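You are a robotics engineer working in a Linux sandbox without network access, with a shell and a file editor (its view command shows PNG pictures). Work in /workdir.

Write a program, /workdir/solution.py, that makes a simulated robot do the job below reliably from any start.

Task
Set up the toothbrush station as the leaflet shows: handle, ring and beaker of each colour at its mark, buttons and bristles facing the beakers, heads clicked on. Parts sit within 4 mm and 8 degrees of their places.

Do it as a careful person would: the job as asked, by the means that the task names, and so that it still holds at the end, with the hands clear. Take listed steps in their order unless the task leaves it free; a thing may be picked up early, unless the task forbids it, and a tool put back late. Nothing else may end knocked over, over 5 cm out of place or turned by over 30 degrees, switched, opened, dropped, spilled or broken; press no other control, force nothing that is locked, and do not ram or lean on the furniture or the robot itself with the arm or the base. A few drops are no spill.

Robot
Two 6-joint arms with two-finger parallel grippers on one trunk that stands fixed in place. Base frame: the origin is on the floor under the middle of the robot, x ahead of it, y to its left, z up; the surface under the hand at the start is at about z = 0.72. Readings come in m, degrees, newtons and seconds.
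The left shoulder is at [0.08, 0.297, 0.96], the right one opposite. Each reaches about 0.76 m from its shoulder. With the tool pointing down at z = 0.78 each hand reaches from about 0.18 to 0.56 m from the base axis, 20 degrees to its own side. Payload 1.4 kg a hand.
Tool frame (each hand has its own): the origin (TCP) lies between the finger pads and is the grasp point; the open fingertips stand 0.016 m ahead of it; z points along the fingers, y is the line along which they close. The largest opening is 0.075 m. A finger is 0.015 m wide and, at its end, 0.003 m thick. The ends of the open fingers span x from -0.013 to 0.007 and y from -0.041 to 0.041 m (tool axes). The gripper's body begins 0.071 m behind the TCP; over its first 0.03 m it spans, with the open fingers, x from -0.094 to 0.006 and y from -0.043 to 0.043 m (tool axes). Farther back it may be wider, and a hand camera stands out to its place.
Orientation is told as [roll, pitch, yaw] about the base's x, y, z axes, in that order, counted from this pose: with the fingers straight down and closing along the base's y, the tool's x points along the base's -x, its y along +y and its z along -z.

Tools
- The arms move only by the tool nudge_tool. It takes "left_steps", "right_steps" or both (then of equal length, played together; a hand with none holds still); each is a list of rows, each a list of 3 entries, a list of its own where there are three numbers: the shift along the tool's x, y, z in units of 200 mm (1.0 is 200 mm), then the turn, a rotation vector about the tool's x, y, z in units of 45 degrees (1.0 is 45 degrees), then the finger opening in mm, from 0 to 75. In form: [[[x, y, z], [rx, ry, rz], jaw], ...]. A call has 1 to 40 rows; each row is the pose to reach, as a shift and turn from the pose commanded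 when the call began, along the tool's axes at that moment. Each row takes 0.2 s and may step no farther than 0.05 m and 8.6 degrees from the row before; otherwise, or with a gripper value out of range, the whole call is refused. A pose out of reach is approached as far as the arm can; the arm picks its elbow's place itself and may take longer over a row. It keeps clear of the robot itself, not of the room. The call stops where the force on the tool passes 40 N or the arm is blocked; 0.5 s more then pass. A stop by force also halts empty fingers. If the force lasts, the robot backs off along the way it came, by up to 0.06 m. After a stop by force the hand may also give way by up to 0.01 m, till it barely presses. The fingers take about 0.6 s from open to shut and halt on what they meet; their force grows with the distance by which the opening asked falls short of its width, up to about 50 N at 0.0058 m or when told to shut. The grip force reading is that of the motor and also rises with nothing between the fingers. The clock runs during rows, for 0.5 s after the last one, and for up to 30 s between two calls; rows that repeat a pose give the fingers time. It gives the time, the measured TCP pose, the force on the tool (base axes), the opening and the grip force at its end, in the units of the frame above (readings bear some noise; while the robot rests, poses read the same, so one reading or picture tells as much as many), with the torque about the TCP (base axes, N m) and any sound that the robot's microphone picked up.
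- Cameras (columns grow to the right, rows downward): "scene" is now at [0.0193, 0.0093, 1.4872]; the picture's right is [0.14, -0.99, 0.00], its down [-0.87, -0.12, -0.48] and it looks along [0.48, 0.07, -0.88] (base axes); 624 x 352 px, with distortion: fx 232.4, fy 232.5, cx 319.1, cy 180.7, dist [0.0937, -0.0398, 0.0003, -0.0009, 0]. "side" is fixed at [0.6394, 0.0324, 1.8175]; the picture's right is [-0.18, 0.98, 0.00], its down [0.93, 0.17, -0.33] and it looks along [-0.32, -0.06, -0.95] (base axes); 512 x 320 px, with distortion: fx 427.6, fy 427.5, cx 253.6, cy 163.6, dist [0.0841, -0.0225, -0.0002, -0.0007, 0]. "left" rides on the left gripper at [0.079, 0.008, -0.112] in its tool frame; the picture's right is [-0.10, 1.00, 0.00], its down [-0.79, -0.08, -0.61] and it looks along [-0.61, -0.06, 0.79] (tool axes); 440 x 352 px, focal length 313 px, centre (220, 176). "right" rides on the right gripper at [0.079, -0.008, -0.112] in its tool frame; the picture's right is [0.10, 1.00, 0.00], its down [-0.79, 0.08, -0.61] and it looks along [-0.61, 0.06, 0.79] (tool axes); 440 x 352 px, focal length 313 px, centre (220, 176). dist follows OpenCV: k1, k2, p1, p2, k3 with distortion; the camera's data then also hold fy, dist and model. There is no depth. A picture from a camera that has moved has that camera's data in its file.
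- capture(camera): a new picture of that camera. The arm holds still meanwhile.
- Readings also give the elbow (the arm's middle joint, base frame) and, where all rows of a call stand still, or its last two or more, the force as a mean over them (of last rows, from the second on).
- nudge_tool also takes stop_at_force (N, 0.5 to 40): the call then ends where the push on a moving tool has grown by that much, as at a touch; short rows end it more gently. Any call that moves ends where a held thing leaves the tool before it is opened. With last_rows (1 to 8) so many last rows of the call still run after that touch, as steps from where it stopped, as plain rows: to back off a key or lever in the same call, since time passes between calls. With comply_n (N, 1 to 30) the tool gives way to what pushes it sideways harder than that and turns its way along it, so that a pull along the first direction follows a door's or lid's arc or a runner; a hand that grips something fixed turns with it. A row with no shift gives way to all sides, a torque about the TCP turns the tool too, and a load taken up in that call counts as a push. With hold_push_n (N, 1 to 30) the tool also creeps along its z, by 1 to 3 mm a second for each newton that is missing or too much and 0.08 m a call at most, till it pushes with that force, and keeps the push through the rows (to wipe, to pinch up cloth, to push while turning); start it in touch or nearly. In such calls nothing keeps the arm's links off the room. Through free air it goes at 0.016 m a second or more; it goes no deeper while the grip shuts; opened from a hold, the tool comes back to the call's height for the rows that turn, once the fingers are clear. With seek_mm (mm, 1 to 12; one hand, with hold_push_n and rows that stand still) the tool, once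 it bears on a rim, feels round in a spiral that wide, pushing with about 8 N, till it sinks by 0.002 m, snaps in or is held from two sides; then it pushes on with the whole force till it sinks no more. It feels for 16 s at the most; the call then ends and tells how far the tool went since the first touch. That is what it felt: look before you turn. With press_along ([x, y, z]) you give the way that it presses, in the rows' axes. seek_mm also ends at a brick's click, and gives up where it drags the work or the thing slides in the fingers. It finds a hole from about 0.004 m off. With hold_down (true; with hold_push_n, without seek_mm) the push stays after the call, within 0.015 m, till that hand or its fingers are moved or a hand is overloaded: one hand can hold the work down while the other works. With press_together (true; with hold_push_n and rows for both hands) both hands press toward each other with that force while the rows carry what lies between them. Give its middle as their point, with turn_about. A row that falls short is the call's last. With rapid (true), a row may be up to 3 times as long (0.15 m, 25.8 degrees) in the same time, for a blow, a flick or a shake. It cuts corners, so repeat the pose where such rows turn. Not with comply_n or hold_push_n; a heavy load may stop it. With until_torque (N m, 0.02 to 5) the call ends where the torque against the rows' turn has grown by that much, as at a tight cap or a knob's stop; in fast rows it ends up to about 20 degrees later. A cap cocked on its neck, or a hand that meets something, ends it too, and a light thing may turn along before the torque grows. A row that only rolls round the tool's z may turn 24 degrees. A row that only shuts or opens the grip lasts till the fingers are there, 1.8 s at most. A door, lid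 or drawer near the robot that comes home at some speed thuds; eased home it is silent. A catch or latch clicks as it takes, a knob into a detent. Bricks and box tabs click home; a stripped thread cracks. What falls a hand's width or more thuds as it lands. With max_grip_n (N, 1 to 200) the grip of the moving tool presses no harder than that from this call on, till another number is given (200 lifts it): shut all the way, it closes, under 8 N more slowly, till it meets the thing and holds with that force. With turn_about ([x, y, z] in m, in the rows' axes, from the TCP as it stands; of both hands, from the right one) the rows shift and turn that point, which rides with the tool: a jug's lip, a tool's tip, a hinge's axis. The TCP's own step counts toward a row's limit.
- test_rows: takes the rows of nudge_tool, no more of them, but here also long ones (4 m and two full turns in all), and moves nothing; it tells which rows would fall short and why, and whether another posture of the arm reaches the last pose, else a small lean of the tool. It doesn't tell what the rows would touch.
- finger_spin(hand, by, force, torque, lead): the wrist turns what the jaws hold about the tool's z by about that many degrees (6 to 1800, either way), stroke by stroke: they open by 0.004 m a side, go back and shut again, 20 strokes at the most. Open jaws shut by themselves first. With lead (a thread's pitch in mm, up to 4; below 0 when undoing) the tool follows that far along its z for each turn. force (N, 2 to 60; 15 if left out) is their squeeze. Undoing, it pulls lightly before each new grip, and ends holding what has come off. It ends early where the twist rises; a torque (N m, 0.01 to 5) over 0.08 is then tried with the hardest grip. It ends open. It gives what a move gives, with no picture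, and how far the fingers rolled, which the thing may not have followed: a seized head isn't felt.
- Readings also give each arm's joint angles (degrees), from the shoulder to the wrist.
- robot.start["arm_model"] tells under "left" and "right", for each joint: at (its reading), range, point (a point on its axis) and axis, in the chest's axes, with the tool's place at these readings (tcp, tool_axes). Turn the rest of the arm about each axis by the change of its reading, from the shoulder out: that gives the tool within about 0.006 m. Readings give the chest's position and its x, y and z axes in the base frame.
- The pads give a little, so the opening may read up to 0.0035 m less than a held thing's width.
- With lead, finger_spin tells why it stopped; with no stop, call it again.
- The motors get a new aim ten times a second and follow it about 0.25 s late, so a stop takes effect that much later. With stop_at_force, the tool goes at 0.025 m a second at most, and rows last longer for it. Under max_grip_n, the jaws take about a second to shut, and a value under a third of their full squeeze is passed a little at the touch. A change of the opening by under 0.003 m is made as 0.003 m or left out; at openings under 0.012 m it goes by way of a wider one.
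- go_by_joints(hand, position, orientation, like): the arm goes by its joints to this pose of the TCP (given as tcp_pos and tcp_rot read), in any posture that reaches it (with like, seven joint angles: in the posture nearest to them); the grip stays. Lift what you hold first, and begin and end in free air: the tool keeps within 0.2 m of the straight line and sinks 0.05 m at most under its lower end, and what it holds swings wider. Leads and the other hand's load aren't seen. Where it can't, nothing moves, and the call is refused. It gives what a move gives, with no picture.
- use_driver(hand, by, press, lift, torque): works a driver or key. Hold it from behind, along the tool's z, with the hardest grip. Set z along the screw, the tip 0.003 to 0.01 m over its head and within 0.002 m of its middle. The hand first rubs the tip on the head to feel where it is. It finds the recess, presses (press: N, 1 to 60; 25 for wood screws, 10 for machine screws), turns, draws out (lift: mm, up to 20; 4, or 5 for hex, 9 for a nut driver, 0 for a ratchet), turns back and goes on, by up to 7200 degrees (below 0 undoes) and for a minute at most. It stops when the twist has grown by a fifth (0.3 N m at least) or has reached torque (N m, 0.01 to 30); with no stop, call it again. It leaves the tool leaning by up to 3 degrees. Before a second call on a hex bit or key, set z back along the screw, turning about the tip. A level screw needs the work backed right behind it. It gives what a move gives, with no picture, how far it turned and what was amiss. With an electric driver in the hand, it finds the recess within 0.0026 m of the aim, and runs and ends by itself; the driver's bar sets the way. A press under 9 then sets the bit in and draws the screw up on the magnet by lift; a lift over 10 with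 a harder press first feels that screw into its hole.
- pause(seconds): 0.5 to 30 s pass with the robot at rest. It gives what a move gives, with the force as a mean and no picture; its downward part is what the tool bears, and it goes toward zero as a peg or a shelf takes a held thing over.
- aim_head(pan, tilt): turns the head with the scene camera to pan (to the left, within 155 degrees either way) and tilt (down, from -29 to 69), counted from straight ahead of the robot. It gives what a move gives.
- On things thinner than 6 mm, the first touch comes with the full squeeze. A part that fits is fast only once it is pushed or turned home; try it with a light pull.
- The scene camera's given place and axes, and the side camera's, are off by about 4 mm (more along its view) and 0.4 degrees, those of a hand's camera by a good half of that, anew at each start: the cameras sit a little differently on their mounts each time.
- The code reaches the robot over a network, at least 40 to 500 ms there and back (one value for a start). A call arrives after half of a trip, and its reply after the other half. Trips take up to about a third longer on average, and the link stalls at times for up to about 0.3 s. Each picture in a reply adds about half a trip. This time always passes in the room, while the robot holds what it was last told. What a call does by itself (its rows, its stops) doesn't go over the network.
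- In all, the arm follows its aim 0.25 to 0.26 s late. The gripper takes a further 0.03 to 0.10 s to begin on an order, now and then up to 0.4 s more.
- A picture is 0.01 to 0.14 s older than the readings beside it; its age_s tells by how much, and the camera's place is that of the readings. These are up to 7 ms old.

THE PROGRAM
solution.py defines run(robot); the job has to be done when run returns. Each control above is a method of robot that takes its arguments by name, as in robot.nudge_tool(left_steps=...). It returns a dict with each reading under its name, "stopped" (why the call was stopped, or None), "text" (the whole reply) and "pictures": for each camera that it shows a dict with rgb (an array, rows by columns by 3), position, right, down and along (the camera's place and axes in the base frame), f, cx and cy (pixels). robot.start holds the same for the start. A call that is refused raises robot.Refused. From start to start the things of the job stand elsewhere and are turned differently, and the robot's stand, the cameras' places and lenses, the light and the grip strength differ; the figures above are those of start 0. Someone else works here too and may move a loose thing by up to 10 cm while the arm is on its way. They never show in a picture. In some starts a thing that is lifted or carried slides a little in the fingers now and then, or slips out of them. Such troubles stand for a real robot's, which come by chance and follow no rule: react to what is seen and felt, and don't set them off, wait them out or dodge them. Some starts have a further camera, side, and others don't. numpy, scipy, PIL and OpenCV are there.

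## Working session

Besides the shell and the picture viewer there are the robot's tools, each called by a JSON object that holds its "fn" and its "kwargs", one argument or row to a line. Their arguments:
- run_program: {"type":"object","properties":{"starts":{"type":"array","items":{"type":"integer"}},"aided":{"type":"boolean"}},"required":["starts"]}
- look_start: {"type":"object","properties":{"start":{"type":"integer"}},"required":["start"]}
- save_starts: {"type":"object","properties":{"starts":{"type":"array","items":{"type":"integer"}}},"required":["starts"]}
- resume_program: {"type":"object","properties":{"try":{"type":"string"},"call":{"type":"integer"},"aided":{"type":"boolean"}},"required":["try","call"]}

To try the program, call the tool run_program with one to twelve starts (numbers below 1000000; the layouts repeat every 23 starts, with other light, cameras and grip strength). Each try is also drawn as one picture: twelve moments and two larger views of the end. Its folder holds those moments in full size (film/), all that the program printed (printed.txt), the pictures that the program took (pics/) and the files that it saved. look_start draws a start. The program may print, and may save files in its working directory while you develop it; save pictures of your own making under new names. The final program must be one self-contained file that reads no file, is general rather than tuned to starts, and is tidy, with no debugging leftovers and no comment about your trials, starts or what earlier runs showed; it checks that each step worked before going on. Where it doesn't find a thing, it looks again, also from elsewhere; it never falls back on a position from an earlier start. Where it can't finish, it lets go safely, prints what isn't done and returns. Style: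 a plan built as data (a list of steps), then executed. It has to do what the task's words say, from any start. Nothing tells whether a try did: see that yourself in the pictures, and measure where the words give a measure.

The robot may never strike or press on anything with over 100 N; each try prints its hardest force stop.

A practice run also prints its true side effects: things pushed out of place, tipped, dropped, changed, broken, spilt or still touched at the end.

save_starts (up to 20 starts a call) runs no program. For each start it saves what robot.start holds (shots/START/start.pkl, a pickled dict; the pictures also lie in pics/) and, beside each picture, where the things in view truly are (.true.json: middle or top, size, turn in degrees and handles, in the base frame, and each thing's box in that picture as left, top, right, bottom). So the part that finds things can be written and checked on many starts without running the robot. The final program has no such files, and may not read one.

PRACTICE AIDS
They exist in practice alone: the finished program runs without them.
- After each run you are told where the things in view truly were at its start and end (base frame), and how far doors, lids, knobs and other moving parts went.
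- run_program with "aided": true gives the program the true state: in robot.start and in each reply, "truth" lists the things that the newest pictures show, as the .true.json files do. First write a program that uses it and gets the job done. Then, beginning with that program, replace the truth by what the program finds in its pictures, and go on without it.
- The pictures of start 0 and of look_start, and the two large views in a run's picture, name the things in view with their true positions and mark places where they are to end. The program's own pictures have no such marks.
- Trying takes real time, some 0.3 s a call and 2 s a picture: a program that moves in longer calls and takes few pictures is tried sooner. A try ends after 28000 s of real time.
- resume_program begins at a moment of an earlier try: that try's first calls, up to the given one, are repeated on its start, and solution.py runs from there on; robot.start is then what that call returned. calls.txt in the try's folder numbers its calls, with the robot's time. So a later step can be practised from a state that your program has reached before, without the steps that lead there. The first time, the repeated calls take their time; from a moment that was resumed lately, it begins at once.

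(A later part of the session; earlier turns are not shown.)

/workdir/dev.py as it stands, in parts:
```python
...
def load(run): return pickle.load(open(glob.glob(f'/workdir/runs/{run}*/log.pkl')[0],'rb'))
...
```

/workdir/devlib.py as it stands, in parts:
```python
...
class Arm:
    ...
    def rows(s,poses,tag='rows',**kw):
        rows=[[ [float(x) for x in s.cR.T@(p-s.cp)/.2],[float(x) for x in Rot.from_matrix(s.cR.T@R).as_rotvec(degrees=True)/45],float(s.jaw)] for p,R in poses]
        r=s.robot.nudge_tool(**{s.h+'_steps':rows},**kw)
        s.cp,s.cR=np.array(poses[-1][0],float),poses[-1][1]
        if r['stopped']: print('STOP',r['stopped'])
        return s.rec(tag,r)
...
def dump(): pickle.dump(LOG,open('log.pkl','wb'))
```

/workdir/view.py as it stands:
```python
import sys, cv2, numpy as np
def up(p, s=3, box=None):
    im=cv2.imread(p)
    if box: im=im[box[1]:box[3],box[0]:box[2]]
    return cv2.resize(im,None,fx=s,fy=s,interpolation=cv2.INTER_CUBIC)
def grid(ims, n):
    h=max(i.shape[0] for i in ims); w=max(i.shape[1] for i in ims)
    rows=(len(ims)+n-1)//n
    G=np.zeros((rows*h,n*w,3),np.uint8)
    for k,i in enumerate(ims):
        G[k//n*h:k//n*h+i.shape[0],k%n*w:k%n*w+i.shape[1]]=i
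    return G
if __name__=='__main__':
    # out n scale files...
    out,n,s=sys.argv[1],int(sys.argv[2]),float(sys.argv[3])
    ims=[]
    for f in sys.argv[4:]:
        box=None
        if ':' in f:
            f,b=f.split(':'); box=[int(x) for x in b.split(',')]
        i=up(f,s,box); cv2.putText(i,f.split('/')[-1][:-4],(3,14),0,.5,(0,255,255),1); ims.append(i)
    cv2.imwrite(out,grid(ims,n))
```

```bash
cd /workdir; cat src/h_base.py src/i_plan.py; cat patch.py; cat fails.py s.sh
```

```text
# ---------------------------------------------------------------------------- moving the base

BASE_WEIGHT = 12.
BASE_RIM = np.r_[grid(np.linspace(-1, 1, 13), (-1, 1), (0,)),
                 grid((-1, 1), np.linspace(-1, 1, 5), (0,))] * np.r_[BASE_HALF, 0]

BLOCK_DEPTH = BASE_HALF[1] - BLOCK_FRONT

BaseGrip = collections.namedtuple('BaseGrip', 'local width lift borne point')
BaseGrip.__doc__ = """The hand lifts the base by lift or else draws it, and bears a share of its weight at a point."""
BASE_GRIPS = (
    [BaseGrip(hand_pose((0, POCKET_Y, 35), yaw, tilt), BLOCK_DEPTH, 12, 1., (0, 8, 14))
     for tilt in (10, 0, 22, -12, 34) for yaw in (0, 180)]
    + [BaseGrip(hand_pose((x, POCKET_Y, 22), yaw, tilt) @ frame(-FINGERTIP), BLOCK_DEPTH, 0, .3, (x, 20, 14))
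       for x in (-60, 60, -120, 120) for tilt in (15, 35, 55) for yaw in (0, 180)]
    + [BaseGrip(hand_pose((x, RECESS_Y, SEAT_Z), yaw, tilt) @ frame(-FINGERTIP), 24, 0, -.2, (0, 8, 14))
       for x in (0, -74, 74) for tilt in (20, 35, 50) for yaw in (90, 270)])


def on_table(places):
    """Poses of the base from rows of x, y and heading."""
    return shift(places[..., 0], places[..., 1], TABLE) @ turn(places[..., 2])


def comfort(cell, poses):
    """For poses of the base, how far the arms stay from their limits; far off they are softer."""
    worst = np.full(len(poses), 20.)
    for part in cell.parts:
        if abs(MARK_X[part.colour]) < 50:
            continue
        kind, (holder, seat) = KINDS[part.kind], holder_of(cell, part)
        seat = seat if holder is cell.base else holder_of(cell, holder)[1] @ seat
        yaws = (90,) if part.kind in ('handle', 'dispenser') else (70, 90, 110)
        tools = np.array([Grasp(part, kind.grip.heights[0], tilt, yaw).local
                          for tilt in kind.grip.tilts[:4] for yaw in yaws])
        tools, arm = poses[:, None] @ seat @ shift(z=kind.clear) @ tools, cell.arms[kind.hand]
        gaps = cell.trunk[0].distance(carry(tools, arm.palm.shape.corners[::3])).min(-1)
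        worst = np.minimum(worst, np.minimum(joint_slack(arm.side, tools), gaps / 2).max(1))
    return worst - 12 * ramp(poses[:, 0, 3], 460, 560)


def base_route(cell):
    """Poses that lead the base to where both arms reach all seats; none if it is there already."""
    start = np.r_[cell.base.pose[:2, 3], heading(cell.base.pose)]

    def room(places):
        return cell.room_at(carry(on_table(places), BASE_RIM)).min(-1)

    goals = grid(np.arange(340, 570, 10), np.arange(-180, 181, 10), np.arange(-125, -54, 5))
    brink = np.median(cell.brink[:, 0])
    goals = goals[(room(goals) > 9) & (carry(on_table(goals), BASE_RIM)[..., 0].min(-1) > brink + 10)]
    ease = comfort(cell, on_table(np.r_[goals, [start]]))
    if ease[-1] >= min(ease.max() - 3, 12):
        return []
    goal = goals[np.argmax(ease[:-1] + np.minimum(room(goals), 25) / 8
                           - np.linalg.norm(goals[:, :2] - start[:2], axis=1) / 200)]
    best = None, np.inf
    short = wrap(goal[2] - start[2])
    for swing in (short, short - 360 * np.sign(short)):
        end = np.r_[goal[:2], start[2] + swing]
        for via in [None, *grid(np.arange(max(330, brink + 80), 510, 15), goal[1] + np.arange(-45, 46, 5))]:
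            keys = np.array([start, end] if via is None else
                            [start, np.r_[via, start[2]], np.r_[via, end[2]], end])
            along = np.r_[0, np.cumsum(np.linalg.norm(np.diff(keys, axis=0) * [1, 1, 2], axis=1))]
            steps = np.linspace(0, along[-1], int(along[-1] / 6) + 2)
            places = np.stack([np.interp(steps, along, column) for column in keys.T], 1)
            wanted = np.minimum(room(start) + steps / 5, 9)
            cost = along[-1] + 40 * (wanted - room(places)).max(initial=0) + places[:, 0].mean() / 2
            if cost < best[1]:
                best = on_table(places), cost
    return best[0]


def choose_base_grip(cell, route):
    """The arm and the grip that take the base farthest along a route, and how far that is."""
    best = None, 1
    for arm, (rank, grip) in itertools.product(cell.arms, enumerate(BASE_GRIPS)):
        tools = np.r_[[backed_off(route[0] @ grip.local, APPROACH)], shift(z=grip.lift) @ route @ grip.local]
        slack = arm.slack(tools)
        count = np.argmin(np.r_[slack, 0] > 6) - 1
        merit = count * (1 if grip.lift else .2) + min(slack[:count + 2].min(), 25) / 10 - rank / 20
        if arm.held or count < 3 or merit < best[1]:
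            continue
        with arm.other.imagined(arm.other.rest):
            gaps = arm.clearance(tools[:count + 1:2], grip.width + 26, (cell.base,), floor_height=-np.inf)
        if gaps.min() > 8:
            best = (arm, grip, count), merit
    if best[0] is None:
        raise Trouble('there is no clear grip on the base')
    return best[0]


def move_base(cell, route):
    """Carries the base by its block, or draws it by a wall, along as much of a route as it can."""
    base = cell.base
    arm, grip, count = choose_base_grip(cell, route)
    say('   base grip', arm.name, grip.width, count, len(route), route[count - 1][:2, 3], heading(route[count - 1]))
    arm.other.park()
    arm.travel(backed_off(base.pose @ grip.local, APPROACH), grip.width + 26)
    if not cell.look(arm)[base] or np.linalg.norm(base.pose[:3, 3] - route[0][:3, 3]) > 15:
        base.known = False
        raise Trouble('the base is no longer where it was')
    arm.move(backed_off(base.pose @ grip.local, 25), pace=8)
    for _ in range(2):
        arm.settle(base.pose @ grip.local)
    arm.set_jaw(0, max_grip_n=200)
    say('   width', arm.width)
    if abs(arm.width - grip.width) < 5:
        base.attach(arm.tool)
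        hand, point = inverse(base.local), carry(base.local, np.array([grip.point], float))[0]
        raised = [arm.pressing(shift(z=grip.lift) @ pose @ hand, grip.borne * BASE_WEIGHT * UP, point)
                  for pose in route[:count]]
        arm.follow(line(arm.command, raised[0], 5) + raised[1:] + raised[-1:] * 2)
        say('   carried', base.pose[:3, 3], heading(base.pose), lean(base.pose))
        lag = frame((route[count - 1] - base.pose)[:3, 3] * [1, 1, 0])
        arm.creep(arm.command_for(lag @ route[count - 1] @ hand), pace=3)
        arm.creep(arm.command_for(shift(z=TABLE - base.pose[2, 3]) @ upright(base.pose) @ hand), pace=3)
        say('   set', base.pose[:3, 3], heading(base.pose), lean(base.pose))
        base.restart(None, shift(*base.pose[:2, 3], TABLE) @ turn(heading(base.pose)),
                     spread(sigmas(.7, 3, 6, 2)))
    arm.set_jaw(grip.width + 20)
    arm.move(backed_off(arm.pose, APPROACH + 25), pace=8)
    if not cell.measure_base(arm, (0,)):
        base.known = False
        raise Trouble('the base is not where it was set down')


def arrange_base(cell):
    """Turns the base to face the robot, within easy reach of both arms."""
    for _ in range(8):
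        route = base_route(cell)
        if not len(route):
            return
        move_base(cell, route)
    raise Trouble('the base does not come within reach')




# ---------------------------------------------------------------------------- the job

ATTEMPTS = 6
TRAY_SPOTS = ((500, 310), (350, 310), (600, 310), (400, 420), (400, 220), (520, 430), (520, 200),
              (290, 400), (290, 230))

Step = collections.namedtuple('Step', 'title action subjects')


def find_base(cell):
    """Finds the base with the head's camera, and measures it with the free hands' cameras."""
    for pan in (0, 20, -20):
        view = cell.overview(pan)
        rough, seen = cell.base.pose, []
        for arm in cell.arms:
            if cell.base.known and not arm.held:
                seen.append(cell.measure_base(arm, (0, 45)))
                arm.park()
        cell.base.known = any(seen)
        if cell.base.known:
            view.camera.local = frame((cell.base.pose - rough)[:3, 3]) @ view.camera.local
            cell.chart(view)
            return
    raise Trouble('the base is not to be seen')


def tray_spots(cell, arm):
    return [(x, cell.base.pose[1, 3] + arm.side * y) for x, y in TRAY_SPOTS]


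def find_parts(cell):
    """Looks over the trays on both sides of the base for all parts."""
    for hand, arm in enumerate(cell.arms):
        parts = [part for part in cell.parts if KINDS[part.kind].hand == hand]
        cell.search(arm, parts, tray_spots(cell, arm))
        if all(part.known for part in parts if part.kind in ('handle', 'dispenser')):
            cell.measure_tray(hand)
        arm.park()


def find_again(cell, arm, part):
    """Looks for a part round the place where it was last seen, then all over its tray."""
    spots = [part.pose[:2, 3] + offset for offset in ((0, 0), (-70, 0), (70, 0))]
    arm.other.park()
    if not cell.search(arm, [part], spots + tray_spots(cell, arm)):
        raise Trouble(f'the {part.name} is not to be seen')


def set_up_base(cell):
    if not cell.base.known:
        find_base(cell)
    if not any(part.placed for part in cell.parts):
        arrange_base(cell)


def install(cell, part):
    """Brings a part to its seat, from whatever state an earlier attempt has left."""
    arm = cell.arms[KINDS[part.kind].hand]
    below = {'ring': 'handle', 'head': 'ring'}.get(part.kind)
    if below and not cell.part(below, part.colour).placed:
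        raise Trouble(f'its {below} is not in place')
    if not cell.base.known:
        set_up_base(cell)
    if arm.held is not part:
        if not part.known:
            find_again(cell, arm, part)
        pick(cell, arm, part)
    place(cell, arm, part)


def put_back(arm):
    """Sets the held part down where it was taken from."""
    part, grasp = arm.held, arm.grasp
    arm.retire(shift(z=40) @ grasp.origin)
    arm.settle(shift(z=30) @ grasp.origin)
    arm.creep(arm.command_for(grasp.origin), pace=2)
    arm.held = None
    arm.set_jaw(grasp.opening)
    part.attach(None)
    arm.move(backed_off(arm.pose, APPROACH), pace=8)


def clear_hands(cell):
    for arm in cell.arms:
        arm.park()


def make_plan(cell):
    """The leaflet's steps: base, handles, rings, heads, dispensers and timer, beakers."""
    return [Step('find the base', find_base, ()),
            Step('find the parts', find_parts, ()),
            Step('turn the base to the front', set_up_base, ()),
            *(Step(f'set in the {part.name}', install, (part,)) for part in cell.parts),
            Step('clear the hands', clear_hands, ())]


def carry_out(cell, step):
    """Tries a step several times, each time a little differently; gives what stood in the way."""
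    for cell.attempt in range(ATTEMPTS):
        say('==', step.title, cell.attempt, f'{cell.time:.0f}s')
        try:
            step.action(cell, *step.subjects)
            return None
        except (Trouble, cell.robot.Refused) as trouble:
            reason = str(trouble)
            say('!', step.title, reason, f'#{cell.robot.n}')
    for arm in cell.arms:
        if arm.held:
            with contextlib.suppress(Trouble):
                put_back(arm)
    return reason


def run(robot):
    cell = Cell(robot)
    for step in make_plan(cell):
        reason = carry_out(cell, step)
        if reason:
            print(f'Not done: {step.title} ({reason})')


# ======================= development logging
import pickle, copy, time, traceback
np.set_printoptions(precision=1, suppress=True, linewidth=200)
LOG = dict(views=[], calls=[]); TRUTH = {}; T0 = time.time(); NOTE = ['']
def say(*a): print(*a, flush=True)
class Spy:
    def __init__(s, r): s.r, s.start, s.Refused, s.n = r, r.start, r.Refused, 0
    def __getattr__(s, k):
        def f(**a):
            rep = getattr(s.r, k)(**a); s.n += 1
            for t in rep.get('truth', ()) if isinstance(rep.get('truth', ()), (list, tuple)) else rep['truth']['things']: TRUTH[t['name']] = t
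            if k == 'capture': LOG['pic'] = rep['pictures'][a['camera']]
            else:
                LOG['calls'].append((s.n, k, {x: v for x, v in a.items() if 'steps' not in x}, {x: v for x, v in rep.items() if x not in ('pictures', 'truth')}, [arm.command.copy() for arm in CELL[0].arms]))
                if rep.get('stopped'): say(f'   #{s.n} STOPPED', rep['stopped'])
                for w in ('thud', 'click', 'crack', 'sound', 'heard'):
                    if w in rep['text'].lower(): say(f'   #{s.n} SOUND', [l for l in rep['text'].split('\n') if w in l.lower()]); break
            return rep
        return f
CELL = []
def truth_of(part):
    for n, t in TRUTH.items():
        if part.kind in n and (part.colour in n): return frame([t['centre'][0]*1e3, t['centre'][1]*1e3, t['foot_top_z'][0]*1e3]) @ turn(t['yaw']), t
    return None, None
def snapshot(view):
    return dict(n=CELL[0].robot.n, note=NOTE[0], pic=LOG.get('pic'), cam=view.camera.pose.copy(), white=[a.white for a in CELL[0].arms if a.camera is view.camera],
                bodies=[(b.name, b.pose.copy(), getattr(b, 'kind', ''), getattr(b, 'colour', ''), [a.side for a in CELL[0].arms if b is a.palm] + [s for a in CELL[0].arms for f, s in zip(a.fingers, (1, -1)) if f is b], b.parent is view.camera.parent) for b in CELL[0].bodies()])
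_init, _look, _observe, _fit, _detect, _overview = Cell.__init__, Cell.look, Cell.observe, Cell.fit, Cell.detect, Cell.overview
def init(self, robot): CELL.append(self); _init(self, Spy(robot))
LINE = []
def fit(self, view, body, extra):
    f = _fit(self, view, body, extra); LOG['fit'] = f; return f
def observe(self, view, body, moved=None):
    before = body.pose.copy(); fits = []
    def fit2(v, b, e): f = _fit(self, v, b, e); fits.append(f); return f
    self.fit = fit2; r = _observe(self, view, body, moved); del self.fit
    if r is not None:
        s = f"{body.name}{'' if r else ' MISS'} " + '/'.join(f'n{f.count} {f.share:.2f} x{f.surprise:.0f}' for f in fits) + f' d{np.linalg.norm(fits[-1].small[3:]):.1f}'
        LINE.append(s)
    return r
def look(self, arm, *parts):
    flush(); r = _look(self, arm, *parts); LOG['views'].append(snapshot(self.view))
    say(f' #{self.robot.n} v{len(LOG["views"])-1} {arm.name[0].upper()}:', '; '.join(LINE)); LINE.clear(); return r
def flush():
    if LINE: say('    +', '; '.join(LINE)); LINE.clear()
def detect(self, view, part):
    r = _detect(self, view, part); LINE.clear()
    if r:
        t = truth_of(part)[0]; say('    found', part.name, part.pose[:3, 3], round(heading(part.pose)), '' if t is None else f'err {part.pose[:3, 3]-t[:3, 3]}')
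        LOG['views'][-1] = snapshot(view)
    return r
def overview(self, *a, **k):
    v = _overview(self, *a, **k); LOG['views'].append(snapshot(v)); t = truth_of(self.base)[0]
    say('overview', self.base.known, self.base.pose[:3, 3], round(heading(self.base.pose)), '' if t is None else f'err {self.base.pose[:3, 3]-t[:3, 3]}'); return v
Cell.__init__, Cell.look, Cell.observe, Cell.detect, Cell.overview = init, look, observe, detect, overview
_run = run
def run(robot):
    try: _run(robot)
    except Exception: flush(); say(traceback.format_exc()[-1500:])
    finally:
        flush(); LOG.pop('pic', 0); LOG.pop('fit', 0)
        if CELL: LOG['room'] = CELL[0].room
        pickle.dump(LOG, open('log.pkl', 'wb')); say(f'real {time.time()-T0:.0f}s cpu {time.process_time():.0f}s')
QUIET = [False]
_say = say
def say(*a):
    open('say.txt', 'a').write(' '.join(map(str, a)) + '\n')
    if str(a[0]).startswith(('Traceback', 'real')): _say(*a)
_co = carry_out
def carry_out(cell, step):
    NOTE[0] = step.title; return _co(cell, step)
import sys,glob,re,itertools
for f in sorted(glob.glob(f'/workdir/runs/{sys.argv[1]}*/say.txt')):
    out=[]
    for l in open(f):
        if l.startswith('!'):
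            l=l.strip()[2:].replace('set in the ','').replace('turn the base to the front','base -'); w=l.split(); 
            out.append((w[0][0]+w[1][:4],' '.join(x for x in w[2:-1] if x not in('the',w[0],w[1],'is'))[:26],w[-1]))
        elif 'STOPPED' in l or 'thud' in l or 'Traceback' in l: out.append(('*',l.strip()[:60],''))
    print(f.split('/')[-2][9:],'::',' | '.join(f'{k[0]} {k[1]} {g[0][2]}'+(f' x{len(g)}' if len(g)>1 else '') for k,g in((k,list(g)) for k,g in itertools.groupby(out,lambda o:o[:2]))))
sed 's/  */ /g' /workdir/runs/$1*/say.txt | grep -v "^ File\|~~" | cut -c1-${2:-200}
```

```bash
cd /workdir; python3 fails.py 023; ls; cat sim.py; cat t23.py; cat dev.py
```

```text
24 :: bring fingers missed #159 | bring left hand fell short of it #161 | bring there no clear grasp of #173 | * #187 STOPPED stopped in row 5 (left hand): the force on the   | bring fingers missed #192 | bring there too little room at #210 | bring does not go in #277 | pring fingers missed #291 x2 | pring left hand fell short of it #305 | pring fingers missed #324 | pring left hand fell short of it #327 x2 | gring fingers missed #339 x2 | bhead its ring not in place #420 x6 | phead its ring not in place #420 x6 | stime no longer where it was #535 | stime there no clear grasp of #538 x5 | bbeak right hand fell short of i #550 x6 | pbeak right hand fell short of i #583 x6 | gbeak right hand fell short of i #615 x6 | ybeak right hand fell short of i #647 x6
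25 :: b- no longer where it was #34 | phead does not go in #368 x5 | phead left hand fell short of it #542 | ghead went past shaft #569 x6 | yhead went past shaft #657 x6 | stime there no clear grasp of #789 x6 | bbeak does not go in #842 x6 | pbeak does not go in #1119 x6 | gbeak does not go in #1397 x6 | ybeak right hand fell short of i #1623 | ybeak does not go in #1675 x5
26 :: bring left hand has no clear way #165 x6 | gring does not go in #260 | bhead its ring not in place #323 x6 | phead does not go in #368 x3 | ghead does not go in #537 x6 | stime there no clear grasp of #810 x6 | ybeak no longer where it was #890 | ybeak base not to be seen #909 | ybeak base no longer where it wa #911 | ybeak base not to be seen #924 x3
29 :: gring fingers missed #246 | * #286 STOPPED stopped in row 5 (left hand): the force on the   | bhead there no clear grasp of #312 x6 | phead there no clear grasp of #312 x6 | ghead there no clear grasp of #312 x6 | yhead there no clear grasp of #312 x6 | mdisp right hand has no clear wa #324 x6 | bbeak does not go in #450 x4 | bbeak right hand fell short of i #585 | ybeak right hand fell short of i #666 x6
30 :: yhand does not sit in its place #162 | gring does not go home #278 x3 | yring there no clear grasp of #350 | mdisp no longer where it was #510
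33 :: phead does not go in #337 x6 | stime there no clear grasp of #676 x6
35 :: stime there no clear grasp of #473 x6 | ybeak base not to be seen #568
37 :: phead does not go in #334 | phead left hand fell short of it #337 | ghead left hand fell short of it #358 | ghead no longer where it was #360 | ghead there no clear grasp of #366 x4 | yhead no longer where it was #368 | * #378 STOPPED stopped in row 4 (left hand): the force on the   | yhead base no longer where it wa #385
38 :: bring fingers missed #157 | gring does not go in #276 | * #491 SOUND ['heard: thud, thud, thud, thud']  | stime right hand fell short of i #492 x5 | stime base not to be seen #511 | bbeak no longer where it was #519 | bbeak right hand fell short of i #543 | bbeak not to be seen #567 x4 | pbeak no longer where it was #641 | pbeak right hand fell short of i #664 | pbeak not to be seen #688 x4 | gbeak no longer where it was #762 | gbeak right hand fell short of i #785 | gbeak not to be seen #809 x4 | ybeak no longer where it was #883 | ybeak right hand fell short of i #906 | ybeak not to be seen #930 x4
40 :: * #33 STOPPED stopped in row 40 (left hand): the arm was block  | bring fingers missed #163 x3 | gring fingers missed #275 x2 | * #296 STOPPED stopped in row 1 (left hand): the force on the   | mdisp does not go home #500 | stime there no clear grasp of #542 x6
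42 :: * #213 STOPPED stopped in row 25 (left hand): the held thing l  | gring slipped out of fingers #213 | gring not to be seen #238 x4 | gring left hand has no clear way #312 | * #313 STOPPED stopped in row 18 (left hand): the force on the  | yring no longer where it was #314 | yring not to be seen #338 x4 | yring left hand fell short of it #417 | bhead no longer where it was #419 | bhead there no clear grasp of #431 x5 | phead no longer where it was #433 | phead not to be seen #457 | phead left hand fell short of it #458 | phead not to be seen #482 x2 | phead there no clear grasp of #510 | ghead its ring not in place #510 x6 | yhead its ring not in place #510 x6 | mdisp base not to be seen #527 x6 | odisp no longer where it was #570 | stime there no clear grasp of #602 x6 | bbeak does not go in #655 | bbeak base no longer where it wa #657
45 :: mdisp right hand has no clear wa #374 x6 | odisp does not go home #428 | odisp right hand fell short of i #431 | odisp does not go in #475 | odisp left hand fell short of it #476 x3 | * #483 SOUND ['heard: thud']  | stime there no clear grasp of #485 x6 | bbeak right hand has no clear wa #486 x6 | pbeak right hand has no clear wa #486 x6 | gbeak right hand has no clear wa #486 x6 | ybeak right hand has no clear wa #486 x6
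anakin.py
anastep.py
dev.py
devlib.py
exp1.py
exp2.py
exp3.py
exp4.py
exp5.py
exp6.py
fails.py
finger.pkl
fitbase.py
joint.py
kin.py
layouts.pkl
mk.sh
patch.py
pecks.py
pics
raw.py
runs
s.sh
self.pkl
shots
showlog.py
sim.py
solution.py
src
src_021
start0
t1.py
t10.py
t11.py
t12.py
t13.py
t14.py
t15.py
t16.py
t17.py
t18.py
t19.py
t2.py
t20.py
t21.py
t22.py
t23.py
t24.py
t3.py
t4.py
t5.py
t6.py
t7.py
t8.py
t9.py
v
view.py
# offline kinematic run of the planners on the saved layouts
from dev import *
import dev, traceback
LAY=pickle.load(open('layouts.pkl','rb'))
VERB=[False]; CUR=[0]
def say(*a):
    if VERB[0]: print(*a)
    if 'vantage' in a[0] and 'sim' in sys.argv[0]: CUR[0].trace[-1]+=' [%d %d %d %d]'%a[1:]
dev.say=say
class Fake:
    def __init__(s,k):
        s.start=pickle.load(open(f'shots/{k}/start.pkl','rb')); s.rep={x:v for x,v in s.start.items() if x!='pictures'}; s.t=0; s.pics=0; s.grip={}; s.trace=[]
    def nudge_tool(s,**a):
        for n in('left','right'):
            if n+'_steps' not in a: continue
            arm=[x for x in s.cell.arms if x.name==n][0]; P0=arm.reading_in(s.rep); last=P0
            for r in a[n+'_steps']:
                P=P0@motion(np.r_[np.array(r[1])*45*DEG,np.array(r[0])*200]); w=between(last,P); last=P
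                assert np.linalg.norm(w[3:])<50 and np.linalg.norm(w[:3])<8.6*DEG,('row too long',w)
            s.t+=.2*len(a[n+'_steps'])+.8
            s.rep[n+'_tcp_pos']=P[:3,3]/1000; s.rep[n+'_tcp_rot']=Rotation.from_matrix((P@FINGERS_DOWN)[:3,:3]).as_euler('xyz',degrees=True)
            s.rep[n+'_width']=(r[2] if r[2]>0 else s.grip.get(n,0))/1000
        return dict(s.rep,stopped=None,text='snap',time_s=s.t)
def make(k,base=None):
    R=Fake(k); c=Cell(R); R.cell=c; CUR[0]=R; T=LAY[k]
    for p in [c.base]+c.parts:
        t=[t for n,t in T.items() if p.kind in n and p.colour in n]
        if p.kind=='head':
            h=c.part('handle',p.colour); p.local=frame((hx-92,y0+222+62*BRUSH_COLOURS.index(p.colour),725))@turn(-90)
        else: t=t[0]; p.local=frame([t['centre'][0]*1e3,t['centre'][1]*1e3,t['foot_top_z'][0]*1e3])@turn(t['yaw'])
        p.known=True
        if p.name=='yellow handle':
            hs=[c.part('handle',x).pose[:3,3] for x in BRUSH_COLOURS]; hx=np.median([h[0] for h in hs]); y0=round((np.mean([h[1] for h in hs])-315)/50)*50
    for h,t in enumerate(c.trays): t.local=frame((hx-90,y0+315*(1-2*h),720))@turn(-90); t.known=True
    if base is not None: c.base.local=frame((*base[:2],720))@turn(base[2])
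    X,Y=np.meshgrid(*c.map_axes,indexing='ij'); c.hx,c.y0=hx,y0
    bare=np.uint8((X>hx-265)&~((abs(Y-y0)>178)&(abs(Y-y0)<456)&(X>hx-237)&(X<hx+62))&~((abs(Y-y0+50)<215)&(X>hx+85+(160+y0-Y)*.16))&(X<hx+330))
    loc=carry(inverse(c.base.pose),np.c_[X.ravel(),Y.ravel(),X.ravel()*0+720]); bare|=(abs(loc[:,:2])<BASE_HALF+8).all(1).reshape(X.shape)
    bare|=X<hx-260
    c.room=MAP_CELL*(cv2.distanceTransform(bare,cv2.DIST_L2,5)-cv2.distanceTransform(1-bare,cv2.DIST_L2,5))
    far=(bare*X).max(0); c.wall=np.array([(x+10,y,z) for x,y in zip(far[::2],c.map_axes[1][::2]) for z in TABLE+np.arange(0,300,15) if x>500])
    c.brink=np.c_[c.map_axes[1]*0+hx-275,c.map_axes[1]]
    def look(arm,*parts): R.pics+=1; return {p:True for p in (c.base,*parts)}
    c.look=look; c.observe=lambda *a:True; c.view=None
    return c,R
_pg=dev.plan_grasp
def pg(cell,arm,part):
    g=_pg(cell,arm,part)
    if g is None: cell.robot.trace.append('NOGRASP'); return g
    cell.robot.grip[arm.name]=g.width; cell.robot.trace.append(f'{part.colour[:1]}{part.kind[:4]} t{g.tilt} y{g.yaw:.0f}>{g.yaw+g.twist:.0f}'); return g
dev.plan_grasp=pg
if __name__=='__main__':
  for k in map(int,sys.argv[1:]):
    c,R=make(k); t0=time.process_time()
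    for a in c.arms: a.park()
    for part in c.parts:
        arm=c.arms[KINDS[part.kind].hand]
        try: pick(c,arm,part); place(c,arm,part)
        except Trouble as e:
            print('  !',k,part.name,e); arm.held=None; arm.jaw=75
        part.restart(holder_of(c,part)[0],holder_of(c,part)[1],spread(sigmas(1,1,1,1))); part.placed=True
    print(k,f'{R.t:.0f}s {R.pics} pics cpu {time.process_time()-t0:.0f}',' | '.join(R.trace))
from sim import *
for k,col in((1,'blue'),(10,'pink'),(18,'blue'),(18,'green'),(19,'pink'),(7,'yellow'),(16,'blue'),(6,'green'),(19,'green')):
    c,R=make(k); arm=c.arms[0]
    for a in c.arms: a.park()
    p=c.part('ring',col); t=[t for n,t in LAY[k].items() if 'ring' in n and col in n][0]; print(k,col,p.pose[:3,3],c.hx,c.y0,t['size'],t['foot_top_z'])
    for tilt in(-8,0,8,14,20,28):
        yaws=np.arange(0,360,5.); T=frame(p.pose[:3,3])@np.array([Grasp(p,2.4,tilt,y).local for y in yaws])
        s=np.minimum(arm.slack(T),arm.slack(backed_off(T,45))); g=np.minimum(*[arm.clearance(T,j,(p,),floor_height=-np.inf) for j in(18.2,32)])
        ok=np.nonzero(s>3)[0]; ok=ok[np.argsort(-g[ok])[:3]]; print('   ',tilt,[(int(yaws[i]),round(s[i]),round(g[i],1)) for i in ok])
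import pickle,glob,sys,json,time,copy
exec(''.join(open(f).read() for f in sorted(glob.glob('/workdir/src/[a-z]_*.py'))))
from view import grid as tiles
from scipy.spatial import cKDTree
np.set_printoptions(precision=2,suppress=True,linewidth=190)
class Loose:
    sunk=-np.inf
    def __init__(s,pose,shape=None,name='',parent=None): s.pose,s.shape,s.name,s.parent=pose,shape,name,parent
_sh={}
def shape_for(name,kind,colour,side):
    k=(name,tuple(side))
    if k not in _sh:
        _sh[k]={'base':base_shape,'handle':lambda:handle_shape(colour),'ring':lambda:ring_shape(colour),'beaker':lambda:beaker_shape(colour),'dispenser':lambda:dispenser_shape(colour),'timer':lambda:timer_shape(0),'head':lambda:head_shape(0),
          'tray':lambda:tray_shape(int(colour=='right')),'finger':lambda:finger_shape(side[0]),'palm':lambda:palm_shape(side[0])}[kind or name]()
    return _sh[k]
def load(run): return pickle.load(open(glob.glob(f'/workdir/runs/{run}*/log.pkl')[0],'rb'))
def restore(s):
    cam=Loose(s['cam'].copy(),parent='tool'); B=[]
    for n,p,k,c,side,own in s['bodies']:
        if n in('finger','palm') and own: b=Fixture(None,None,p.copy(),shape_for(n,k,c,side),n); b.parent=Loose(np.eye(4)); cam.parent=cam.parent if cam.parent!='tool' else b.parent; b.parent=cam.parent
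        else: b=Loose(p.copy(),shape_for(n,k,c,side),n)
        b.kind,b.colour=k,c; B.append(b)
    v=View(s['pic'],cam,s['white'][0] if s['white'] else WHITE,B); v.flip=bool(s['white']); return v
def overlay(view,bodies=None,s=2,box=None,label='',wire=False):
    im=cv2.resize(np.uint8(np.clip(view.rgb*215,0,255))[...,::-1],None,fx=s,fy=s,interpolation=cv2.INTER_CUBIC)
    for b in view.bodies if bodies is None else bodies:
        if all(x.colour is None for x in b.shape.solids):
            if wire:
                for x in b.shape.solids:
                    if (carry(inverse(view.camera.pose)@b.pose,x.points)[:,2]>15).all(): cv2.polylines(im,[cv2.convexHull(np.int32((view.project(b.pose,x.points)+.5)*s))],True,(255,255,0),1)
            continue
        P,N,S,px,o=view.outline(b,b.pose)
        if not len(P): continue
        e,sure,_=view.find_edges(S,px,o,2.5)
        for p,q,w in zip(px,e,sure):
            c=np.int32((p+.5)*s); im[c[1]-(s>2):c[1]+1+(s>1),c[0]-(s>2):c[0]+1+(s>1)]=(0,0,255) if w<.3 or np.linalg.norm(p-q)>1 else (0,255,0)
    if box is not None: im=im[max(0,box[1])*s:box[3]*s,max(0,box[0])*s:box[2]*s]
    if view.flip: im=im[::-1,::-1]
    im=np.ascontiguousarray(im); cv2.putText(im,label,(3,14),0,.5,(0,255,255),1); return im
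def around(view,b,w=50,h=None):
    c=np.int32(view.project(b.pose,b.shape.centre[None])[0]); h=h or w; return c[0]-w,c[1]-h,c[0]+w,c[1]+h
def fitdims(items,build,D,free,iters=7,loose=sigmas(1,2,1.5,1.5),sig=1.5,dil=.15,keep=False):
    D=dict(D); homes=[b.pose.copy() for v,b in items]
    for it in range(iters):
        A=np.eye(len(free))/sig**2; g=np.zeros(len(free)); cache={}; shares=[]; rms=[]
        for (v,b),home in zip(items,homes):
            if b.colour not in cache: cache[b.colour]=[build(b.colour,D)]+[build(b.colour,{**D,k:D[k]+.05}) for k in free]
            shapes=cache[b.colour]; b.shape=shapes[0]; g0=np.zeros(6)
            if keep: g0=between(home,b.pose); b.pose=home
            f=v.track(b,g0,np.diag(loose**2)); shares.append(f.share)
            if f.count<15: continue
            b.pose=b.pose@motion(f.small)
            P,N,S,px,o=v.outline(b,b.pose,2.); e,sure,_=v.find_edges(S,px,o,3.5 if it<3 else 2.); r=dot(e-px,o)
            idx=np.array([shapes[0].solids.index(s) for s in S]); res=[]
            for sh in shapes:
                Pc,Nc,Sc=v.contour(Loose(b.pose,sh),b.pose,.5); ic=np.array([sh.solids.index(s) for s in Sc]); pc=v.project(b.pose,Pc)
                oc=unit((Nc@(inverse(v.camera.pose)@b.pose)[:3,:3].T)[:,:2])
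                _,j=cKDTree(np.c_[pc,ic*1e3,oc*3]).query(np.c_[px,idx*1e3,o*3]); res.append(dot(pc[j]-px,oc[j]))
            JD=np.clip((np.array(res[1:])-res[0]).T/.05,-6,6)
            rel=inverse(v.camera.pose)@b.pose; gain=v.focal/carry(rel,P)[:,2]/np.linalg.norm((N@rel[:3,:3].T)[:,:2],axis=1)
            J=np.c_[gain[:,None]*np.c_[np.cross(P,N),N],np.ones(len(P))]; w=sure/(1+(r/(1.5 if it<3 else .6))**2)/.5**2
            H=np.linalg.inv(J.T@(J*w[:,None])+np.diag(1/np.r_[loose,dil]**2)); B=J.T@(JD*w[:,None])
            A+=JD.T@(JD*w[:,None])-B.T@H@B; g+=JD.T@(w*r)-B.T@H@(J.T@(w*r))
            if (sure>.3).any(): rms.append(np.median(abs(r[sure>.3])))
        d=np.linalg.solve(A,g)
        for k,x in zip(free,d): D[k]+=x
    sd=np.sqrt(np.diag(np.linalg.inv(A)))
    print(' '.join(f'{k}={D[k]:.2f}±{s:.2f}' for k,s in zip(free,sd)),'| share',np.round(np.mean(shares),2),'med',np.round(np.mean(rms),2),len(items))
    return D
def gather(runs,kind,far=260,least=30,share=.45,racks=False,wide=sigmas(1,8,4,2),when=lambda s:True):
    items=[]
    for run in runs:
        for s in load(run)['views'][1:]:
            if not when(s) or not s['white']: continue
            v=restore(s)
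            for b in list(v.bodies):
                if b.kind!=kind or np.linalg.norm(b.pose[:3,3]-v.camera.pose[:3,3])>far: continue
                if not v.within(v.project(b.pose,b.shape.centre[None]),20).all(): continue
                D=np.diag(wide**2); f=v.track(b,v.search(b,D),D)
                if f.count>=least and f.share>share:
                    b.pose=b.pose@motion(f.small); items.append((v,b))
                    if racks: b.sunk=22
    return items
def sheet(items,n=6,s=2,w=65,h=115,cols=6):
    cv2.imwrite('v/a.png',tiles([overlay(v,[b],s=s,box=around(v,b,w,h)) for v,b in items[::max(1,len(items)//n)][:n]],cols))
if __name__=='__main__':
    # run columns scale views...
    L=load(sys.argv[1]); ims=[]
    for a in sys.argv[4:]:
        k,*r=a.split(':'); v=restore(L['views'][int(k)]); bx=None
        if r: bx=around(v,[b for b in v.bodies if r[0] in b.name][0],*map(int,r[1:]))
        ims.append(overlay(v,s=int(sys.argv[3]),box=bx,label='v'+k,wire=True))
    cv2.imwrite('v/a.png',tiles(ims,int(sys.argv[2])))
```

```bash
cd /workdir; cat > calls.py <<'E'
import sys,pickle,glob,re
from dev import *
L=load(sys.argv[1]); a,b=int(sys.argv[2]),int(sys.argv[3]); full=len(sys.argv)>4
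for n,k,o,r,cmd in L['calls']:
    if a<=n<=b:
        if full: print(n,k,o,r['text'])
        else:
            print(n,k,o,'L',np.array(r['left_tcp_pos'])*1e3,r['left_tcp_rot'],round(r['left_width']*1e3,1),'R',np.array(r['right_tcp_pos'])*1e3,r['right_tcp_rot'],round(r['right_width']*1e3,1),r['stopped'] or '')
E
sh s.sh 023_start24 220 | grep -n "bbeak\|blue beaker" | head; sh s.sh 023_start24 220 | sed -n '/== set in the blue beaker 0/,/== set in the blue beaker 2/p'; python3 calls.py 023_start24 550 550 f
```

```text
39: found blue beaker [ 388.4 -372.3 727.3] -97 err [-1.6 -1.3 2.3]
42: #25 v9 R: base n253 0.96 x5 d6.2; mint dispenser n31 0.97 x1 d0.7; orange dispenser n54 0.93 x1 d0.8; sand timer n30 0.83 x1 d1.1; blue beaker n51 0.84 x0 d0.3; green beaker n74 0.77 x2 d0.9
47: #29 v11 R: mint dispenser n62 0.90 x1 d1.6; orange dispenser n72 0.94 x1 d1.0; blue beaker n81 0.95 x2 d0.9; pink beaker n32 1.00 x1 d0.4; green beaker n93 0.96 x1 d0.4
50: #31 v12 R: base n229 0.93 x1 d2.4; right tray n222 0.98 x8 d7.5; mint dispenser n26 0.71 x0 d0.4; orange dispenser n54 0.87 x0 d0.3; sand timer n30 0.83 x0 d0.3; blue beaker n43 0.79 x1 d0.5; pink beaker n85 0.84 x0 d0.
429:== set in the blue beaker 0 1394s
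431: #540 v156 R: blue beaker n84 0.81 x3 d1.6
432: #543 v157 R: blue beaker n58 0.76 x1 d0.5
434: #547 v158 R: blue beaker MISS n120 0.56 x1/n119 0.65 x6 d2.3
436: #549 v159 L: base n309 0.74 x2 d1.4; blue handle n49 0.96 x1 d0.2; pink handle n49 0.98 x0 d0.2; green handle n46 0.98 x0 d0.0; yellow handle n24 0.88 x0 d0.3; blue beaker n18 0.94 x0 d0.1
437:! set in the blue beaker the right hand fell short of its goal #550
== set in the blue beaker 0 1394s
 grasp 58 40 107.16018747998766 340.0
 #540 v156 R: blue beaker n84 0.81 x3 d1.6
 #543 v157 R: blue beaker n58 0.76 x1 d0.5
 miss [-1.1 -0.4 -1.4] width 52.6 52.3
 #547 v158 R: blue beaker MISS n120 0.56 x1/n119 0.65 x6 d2.3
 vantage -72.0 300.0 20.0 0.0
 #549 v159 L: base n309 0.74 x2 d1.4; blue handle n49 0.96 x1 d0.2; pink handle n49 0.98 x0 d0.2; green handle n46 0.98 x0 d0.0; yellow handle n24 0.88 x0 d0.3; blue beaker n18 0.94 x0 d0.1
! set in the blue beaker the right hand fell short of its goal #550
== set in the blue beaker 1 1434s
 vantage -72.0 260.0 12.0 -18.0
 #552 v160 L: base n270 0.66 x2/n198 0.37 x19 d31.2; blue handle n60 0.73 x1 d0.4; pink handle n29 0.97 x0 d0.2; green handle n29 1.00 x0 d0.2; blue beaker n59 0.85 x1 d1.2
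! set in the blue beaker the right hand fell short of its goal #553
== set in the blue beaker 2 1440s
550 nudge_tool {} time_s: 1433.9
left_tcp_pos: [0.3096, 0.2392, 0.8129]
left_tcp_rot: [0.5, -38.4, -73.5]
left_contact_force: [0.4, 0.8, 0.3]
left_torque: [-0.01, 0.01, -0.03]
left_width: 0.0749
left_finger_force: 0.2
left_joint angles: [-1.2, 3.7, 0.0, 145.8, 18.2, 53.3, -70.5]
left_elbow: [0.097, 0.301, 1.223]
right_tcp_pos: [0.3002, 0.1141, 0.8354]
right_tcp_rot: [2.9, -39.0, -5.9]
right_contact_force: [1.2, -1.9, 0.6]
right_torque: [0.09, 0.22, 0.09]
right_width: 0.0526
right_finger_force: 21.6
right_joint angles: [67.7, 40.8, 0.0, 85.5, 37.4, 126.0, 67.2]
right_elbow: [0.133, -0.122, 1.1599]
right hand out of reach, approached as far as the arm can: row 37 (row 37: the arm would meet the robot's body; short by 0.006 m and 0.0 degrees)
right joints allow a turn about the tool's z of: [50.0, -160.0]
chest position: [-0.0001, 0.0002, 0.96]
chest axes: [[1.0, 0.0, 0.0], [0.0, 1.0, 0.0], [0.0, 0.0, 1.0]]
head pan, tilt: [0.1, 60.1]
stops so far: 1, the hardest at 40 N
```

View /workdir/runs/023_start24/film.png

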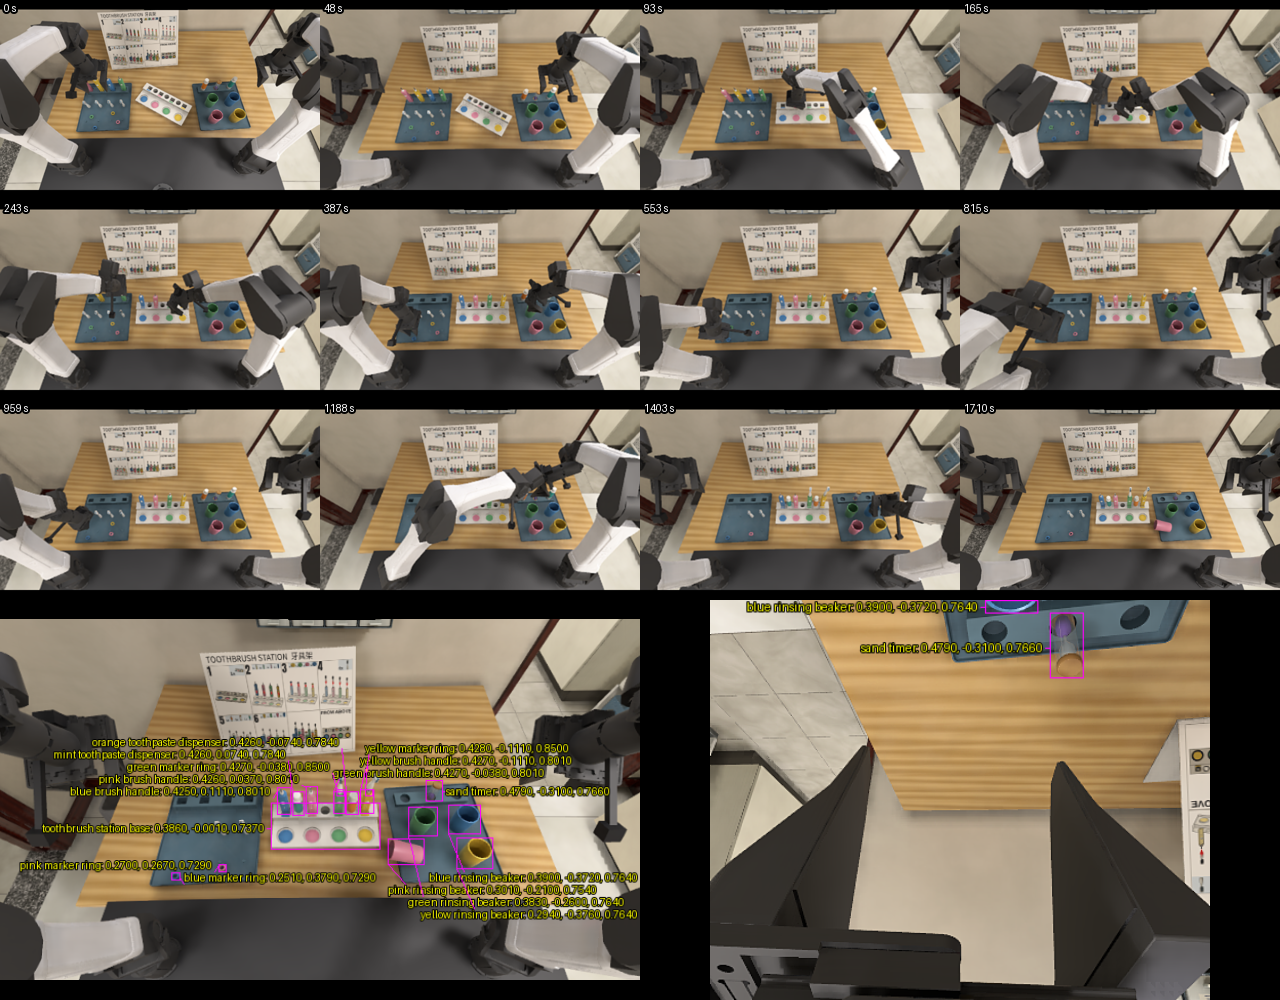

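```bash
cd /workdir; cat > t25.py <<'E'
from dev import *
import re,collections
C=collections.Counter(); rows=[]
for f in sorted(glob.glob('runs/02[0-3]*/log.pkl')):
    L=pickle.load(open(f,'rb'))
    for n,k,o,r,cmd in L['calls']:
        for l in r['text'].split('\n'):
            if 'out of reach' in l:
                side=l.split()[0]; why=re.findall(r'row \d+: ([^;]*);',l); C[(side,tuple(sorted(set(why))))]+=1
                rows.append((f[5:-8],n,side,why,l,r))
for k,v in C.most_common(): print(v,k)
pickle.dump(rows,open('short.pkl','wb'))
E
python3 t25.py; ls exp*.py; head -40 exp2.py; grep -l test_rows exp*.py
```

```text
54 ('right', ('the arm would meet the other arm',))
40 ('right', ("the arm would meet the robot's body",))
22 ('left', ('the arm would meet the other arm',))
14 ('left', ("the arm would meet the robot's body",))
3 ('left', ('joint 4 at its end (1 is at the shoulder)',))
2 ('right', ('joint 4, 6 at its end (1 is at the shoulder)',))
1 ('right', ('joint 4 at its end (1 is at the shoulder)',))
exp1.py
exp2.py
exp3.py
exp4.py
exp5.py
exp6.py


def run(robot):
    cell = Cell(robot)
    for arm in cell.arms: arm.park()
    rng = np.random.default_rng(0); out = []
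    for k in range(150):
        arm = cell.arms[k % 3 == 2]; s = arm.side
        while True:
            p = np.array([rng.uniform(120, 330), s * rng.uniform(-50, 560), rng.uniform(730, 1000)])
            out_b = np.degrees(np.arctan2(p[1] - 300 * s, p[0] - 60))
            g = hand_pose(p, out_b + rng.uniform(-60, 60), rng.uniform(-10, 70))
            a = frame(unit((p - [60, 300 * s, 0]) * [1, 1, 0]) * 170) @ g
            if joint_slack(s, a) > 5: break
        first = line(arm.command, a, 48); rest = line(a, g, 9)
        poses = (first + rest)[:40]
        ways = [between(arm.command, p) for p in poses]
        rows = [[(w[3:] / 200).tolist(), (w[:3] / DEG / 45).tolist(), 75] for w in ways]
        try: r = robot.test_rows(**{arm.name + '_steps': rows})
        except robot.Refused as e: say('refused', e); continue
        out.append((s, np.array(poses), len(first), r['text']))
    pickle.dump(out, open('tests.pkl', 'wb'))
exp2.py
```

```bash
cd /workdir; cat > t26.py <<'E'
from dev import *
rows=pickle.load(open('short.pkl','rb'))
seen=set()
for run,n,side,why,l,r in rows:
    key=(run,side,why[0],tuple(np.round(np.array(r[side+'_tcp_pos'])*50)))
    if key in seen: continue
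    seen.add(key)
    print(run[:3],run[9:],n,side[0],why[0][19:30],np.round(np.array(r[side+'_tcp_pos'])*1e3),r[side+'_tcp_rot'],round(r[side+'_width']*1e3),l[l.find('can:')+4:][:22],l[l.rfind('short by'):])
E
python3 t26.py; f=$(ls runs/*/tests.pkl); echo $f; python3 - <<E
import pickle
T=pickle.load(open("$f".split()[0],'rb'))
for t in T[:4]: print(t[3]); print('--')
E
```

```text
021 13 616 l (1 is at th [ 265.  417. 1026.] [9.2, 12.9, -21.7] 75  row 2 (row 2: joint 4 short by 0.006 m and 4.0 degrees)
021 7 265 l the robot's [190. 282. 928.] [0.2, -4.5, 8.5] 37  row 6 (row 6: the arm short by 0.013 m and 0.0 degrees)
021 7 584 l (1 is at th [358. 300. 987.] [-5.5, -53.4, -75.9] 75  row 10 (row 10: joint short by 0.009 m and 0.0 degrees)
023 24 161 l the robot's [175. 341. 929.] [5.8, 0.1, 2.5] 30  row 11 (row 11: the a short by 0.006 m and 1.0 degrees)
023 24 303 l the robot's [183. 268. 944.] [5.2, -7.3, -18.9] 30  row 22 (row 22: the a short by 0.009 m and 0.0 degrees)
023 24 325 l the robot's [176. 273. 943.] [5.7, -7.2, -11.0] 30  row 29 (row 29: the a short by 0.007 m and 0.0 degrees)
023 24 327 l the robot's [168. 275. 945.] [5.8, -4.8, -12.4] 30  row 1 (row 1: the arm short by 0.005 m and 2.0 degrees)
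023 24 475 l the other a [ 431. -113.  891.] [5.2, -39.0, 1.8] 13  row 1 (row 1: the arm short by 0.019 m and 3.0 degrees)
023 24 550 r the robot's [300. 114. 835.] [2.9, -39.0, -5.9] 53  row 37 (row 37: the a short by 0.006 m and 0.0 degrees)
023 24 557 r the robot's [304.  62. 832.] [2.1, -38.5, -5.7] 53  row 24 (row 24: the a short by 0.013 m and 0.0 degrees)
023 24 583 r the robot's [302.  38. 835.] [2.6, -39.6, -4.0] 53  row 27 (row 27: the a short by 0.01 m and 0.0 degrees)
023 24 615 r the robot's [319. -87. 809.] [3.5, -39.3, -6.4] 53  row 9 (row 9: the arm short by 0.007 m and 1.0 degrees)
023 24 627 r the robot's [320. -86. 810.] [3.5, -39.2, -6.3] 53  row 1 (row 1: the arm short by 0.016 m and 3.0 degrees)
023 24 647 r the robot's [ 304. -114.  833.] [1.9, -38.9, -1.6] 52  row 23 (row 23: the a short by 0.01 m and 0.0 degrees)
023 25 462 l the other a [440. -30. 893.] [-1.5, -34.7, 27.9] 13  row 5 (row 5: the arm short by 0.003 m and 0.0 degrees)
023 25 500 l the other a [433. -34. 914.] [-1.3, -34.7, 27.6] 13  row 7 (row 7: the arm short by 0.004 m and 0.0 degrees)
023 25 801 r the robot's [312.  72. 837.] [7.6, -40.2, -7.7] 52  row 37 (row 37: the a short by 0.003 m and 0.0 degrees)
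023 25 1634 r the robot's [ 320. -161.  838.] [4.5, -42.1, -3.3] 52  row 27 (row 27: the a short by 0.004 m and 0.0 degrees)
023 29 412 r the other a [496.  47. 809.] [-3.5, -40.6, -17.2] 53  row 1 (row 1: the arm short by 0.007 m and 0.0 degrees)
023 29 666 r the robot's [ 316. -146.  826.] [-2.8, -38.4, 12.6] 53  row 23 (row 23: the a short by 0.007 m and 0.0 degrees)
023 37 295 l the other a [415.  87. 905.] [7.8, -35.5, 30.5] 13  row 4 (row 4: the arm short by 0.009 m and 0.0 degrees)
023 37 350 l the other a [437. 101. 881.] [7.4, -35.0, 30.6] 12  row 1 (row 1: the arm short by 0.015 m and 2.0 degrees)
023 38 543 r the robot's [ 201. -336.  931.] [0.3, -9.3, -22.5] 74  row 4 (row 4: the arm short by 0.007 m and 4.0 degrees)
023 38 590 r the robot's [ 188. -273.  934.] [-0.5, -6.5, -0.6] 74  row 18 (row 18: the a short by 0.005 m and 0.0 degrees)
023 38 664 r the robot's [ 196. -308.  934.] [-0.2, -6.6, -5.2] 74  row 7 (row 7: the arm short by 0.013 m and 6.0 degrees)
023 38 906 r the robot's [ 195. -311.  935.] [-0.6, -6.6, -5.7] 74  row 7 (row 7: the arm short by 0.014 m and 7.0 degrees)
023 42 217 l the robot's [182. 230. 935.] [-0.6, -11.7, -42.7] 0  row 6 (row 6: the arm short by 0.006 m and 0.0 degrees)
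023 42 267 l the robot's [191. 262. 936.] [-1.5, -8.5, -4.2] 0  row 8 (row 8: the arm short by 0.004 m and 3.0 degrees)
023 42 291 l the robot's [190. 282. 938.] [-0.8, -6.3, -12.4] 0  row 7 (row 7: the arm short by 0.004 m and 3.0 degrees)
023 42 385 l the robot's [200. 274. 939.] [-1.5, -11.1, -3.3] 30  row 16 (row 16: the a short by 0.007 m and 0.0 degrees)
023 42 409 l the robot's [200. 299. 940.] [-0.3, -10.9, -7.7] 30  row 8 (row 8: the arm short by 0.004 m and 1.0 degrees)
023 45 413 r the other a [ 440. -124.  852.] [-3.0, -74.6, -36.3] 22  row 11 (row 11: the a short by 0.004 m and 0.0 degrees)
023 45 421 r the other a [ 438. -125.  850.] [-1.3, -74.1, -38.0] 22  row 4 (row 4: the arm short by 0.003 m and 0.0 degrees)
023 45 434 r the other a [410. -99. 880.] [0.0, -73.1, -39.9] 22  row 4 (row 4: the arm short by 0.009 m and 2.0 degrees)
023 45 476 l the other a [431.  67. 847.] [1.2, -52.0, -88.5] 75  row 1 (row 1: the arm short by 0.009 m and 0.0 degrees)
023 45 479 r (1 is at th [391. -90. 996.] [6.4, -75.6, -47.1] 22  row 5 (row 5: joint 4 short by 0.007 m and 0.0 degrees)
023 45 484 r nd (1 is at [390. -82. 966.] [6.2, -76.2, -46.8] 40  row 2 (row 2: joint 4 short by 0.003 m and 0.0 degrees)
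runs/013_start1/tests.pkl
every row is in reach
--
every row is in reach
--
every row is in reach
--
every row is in reach
--
```

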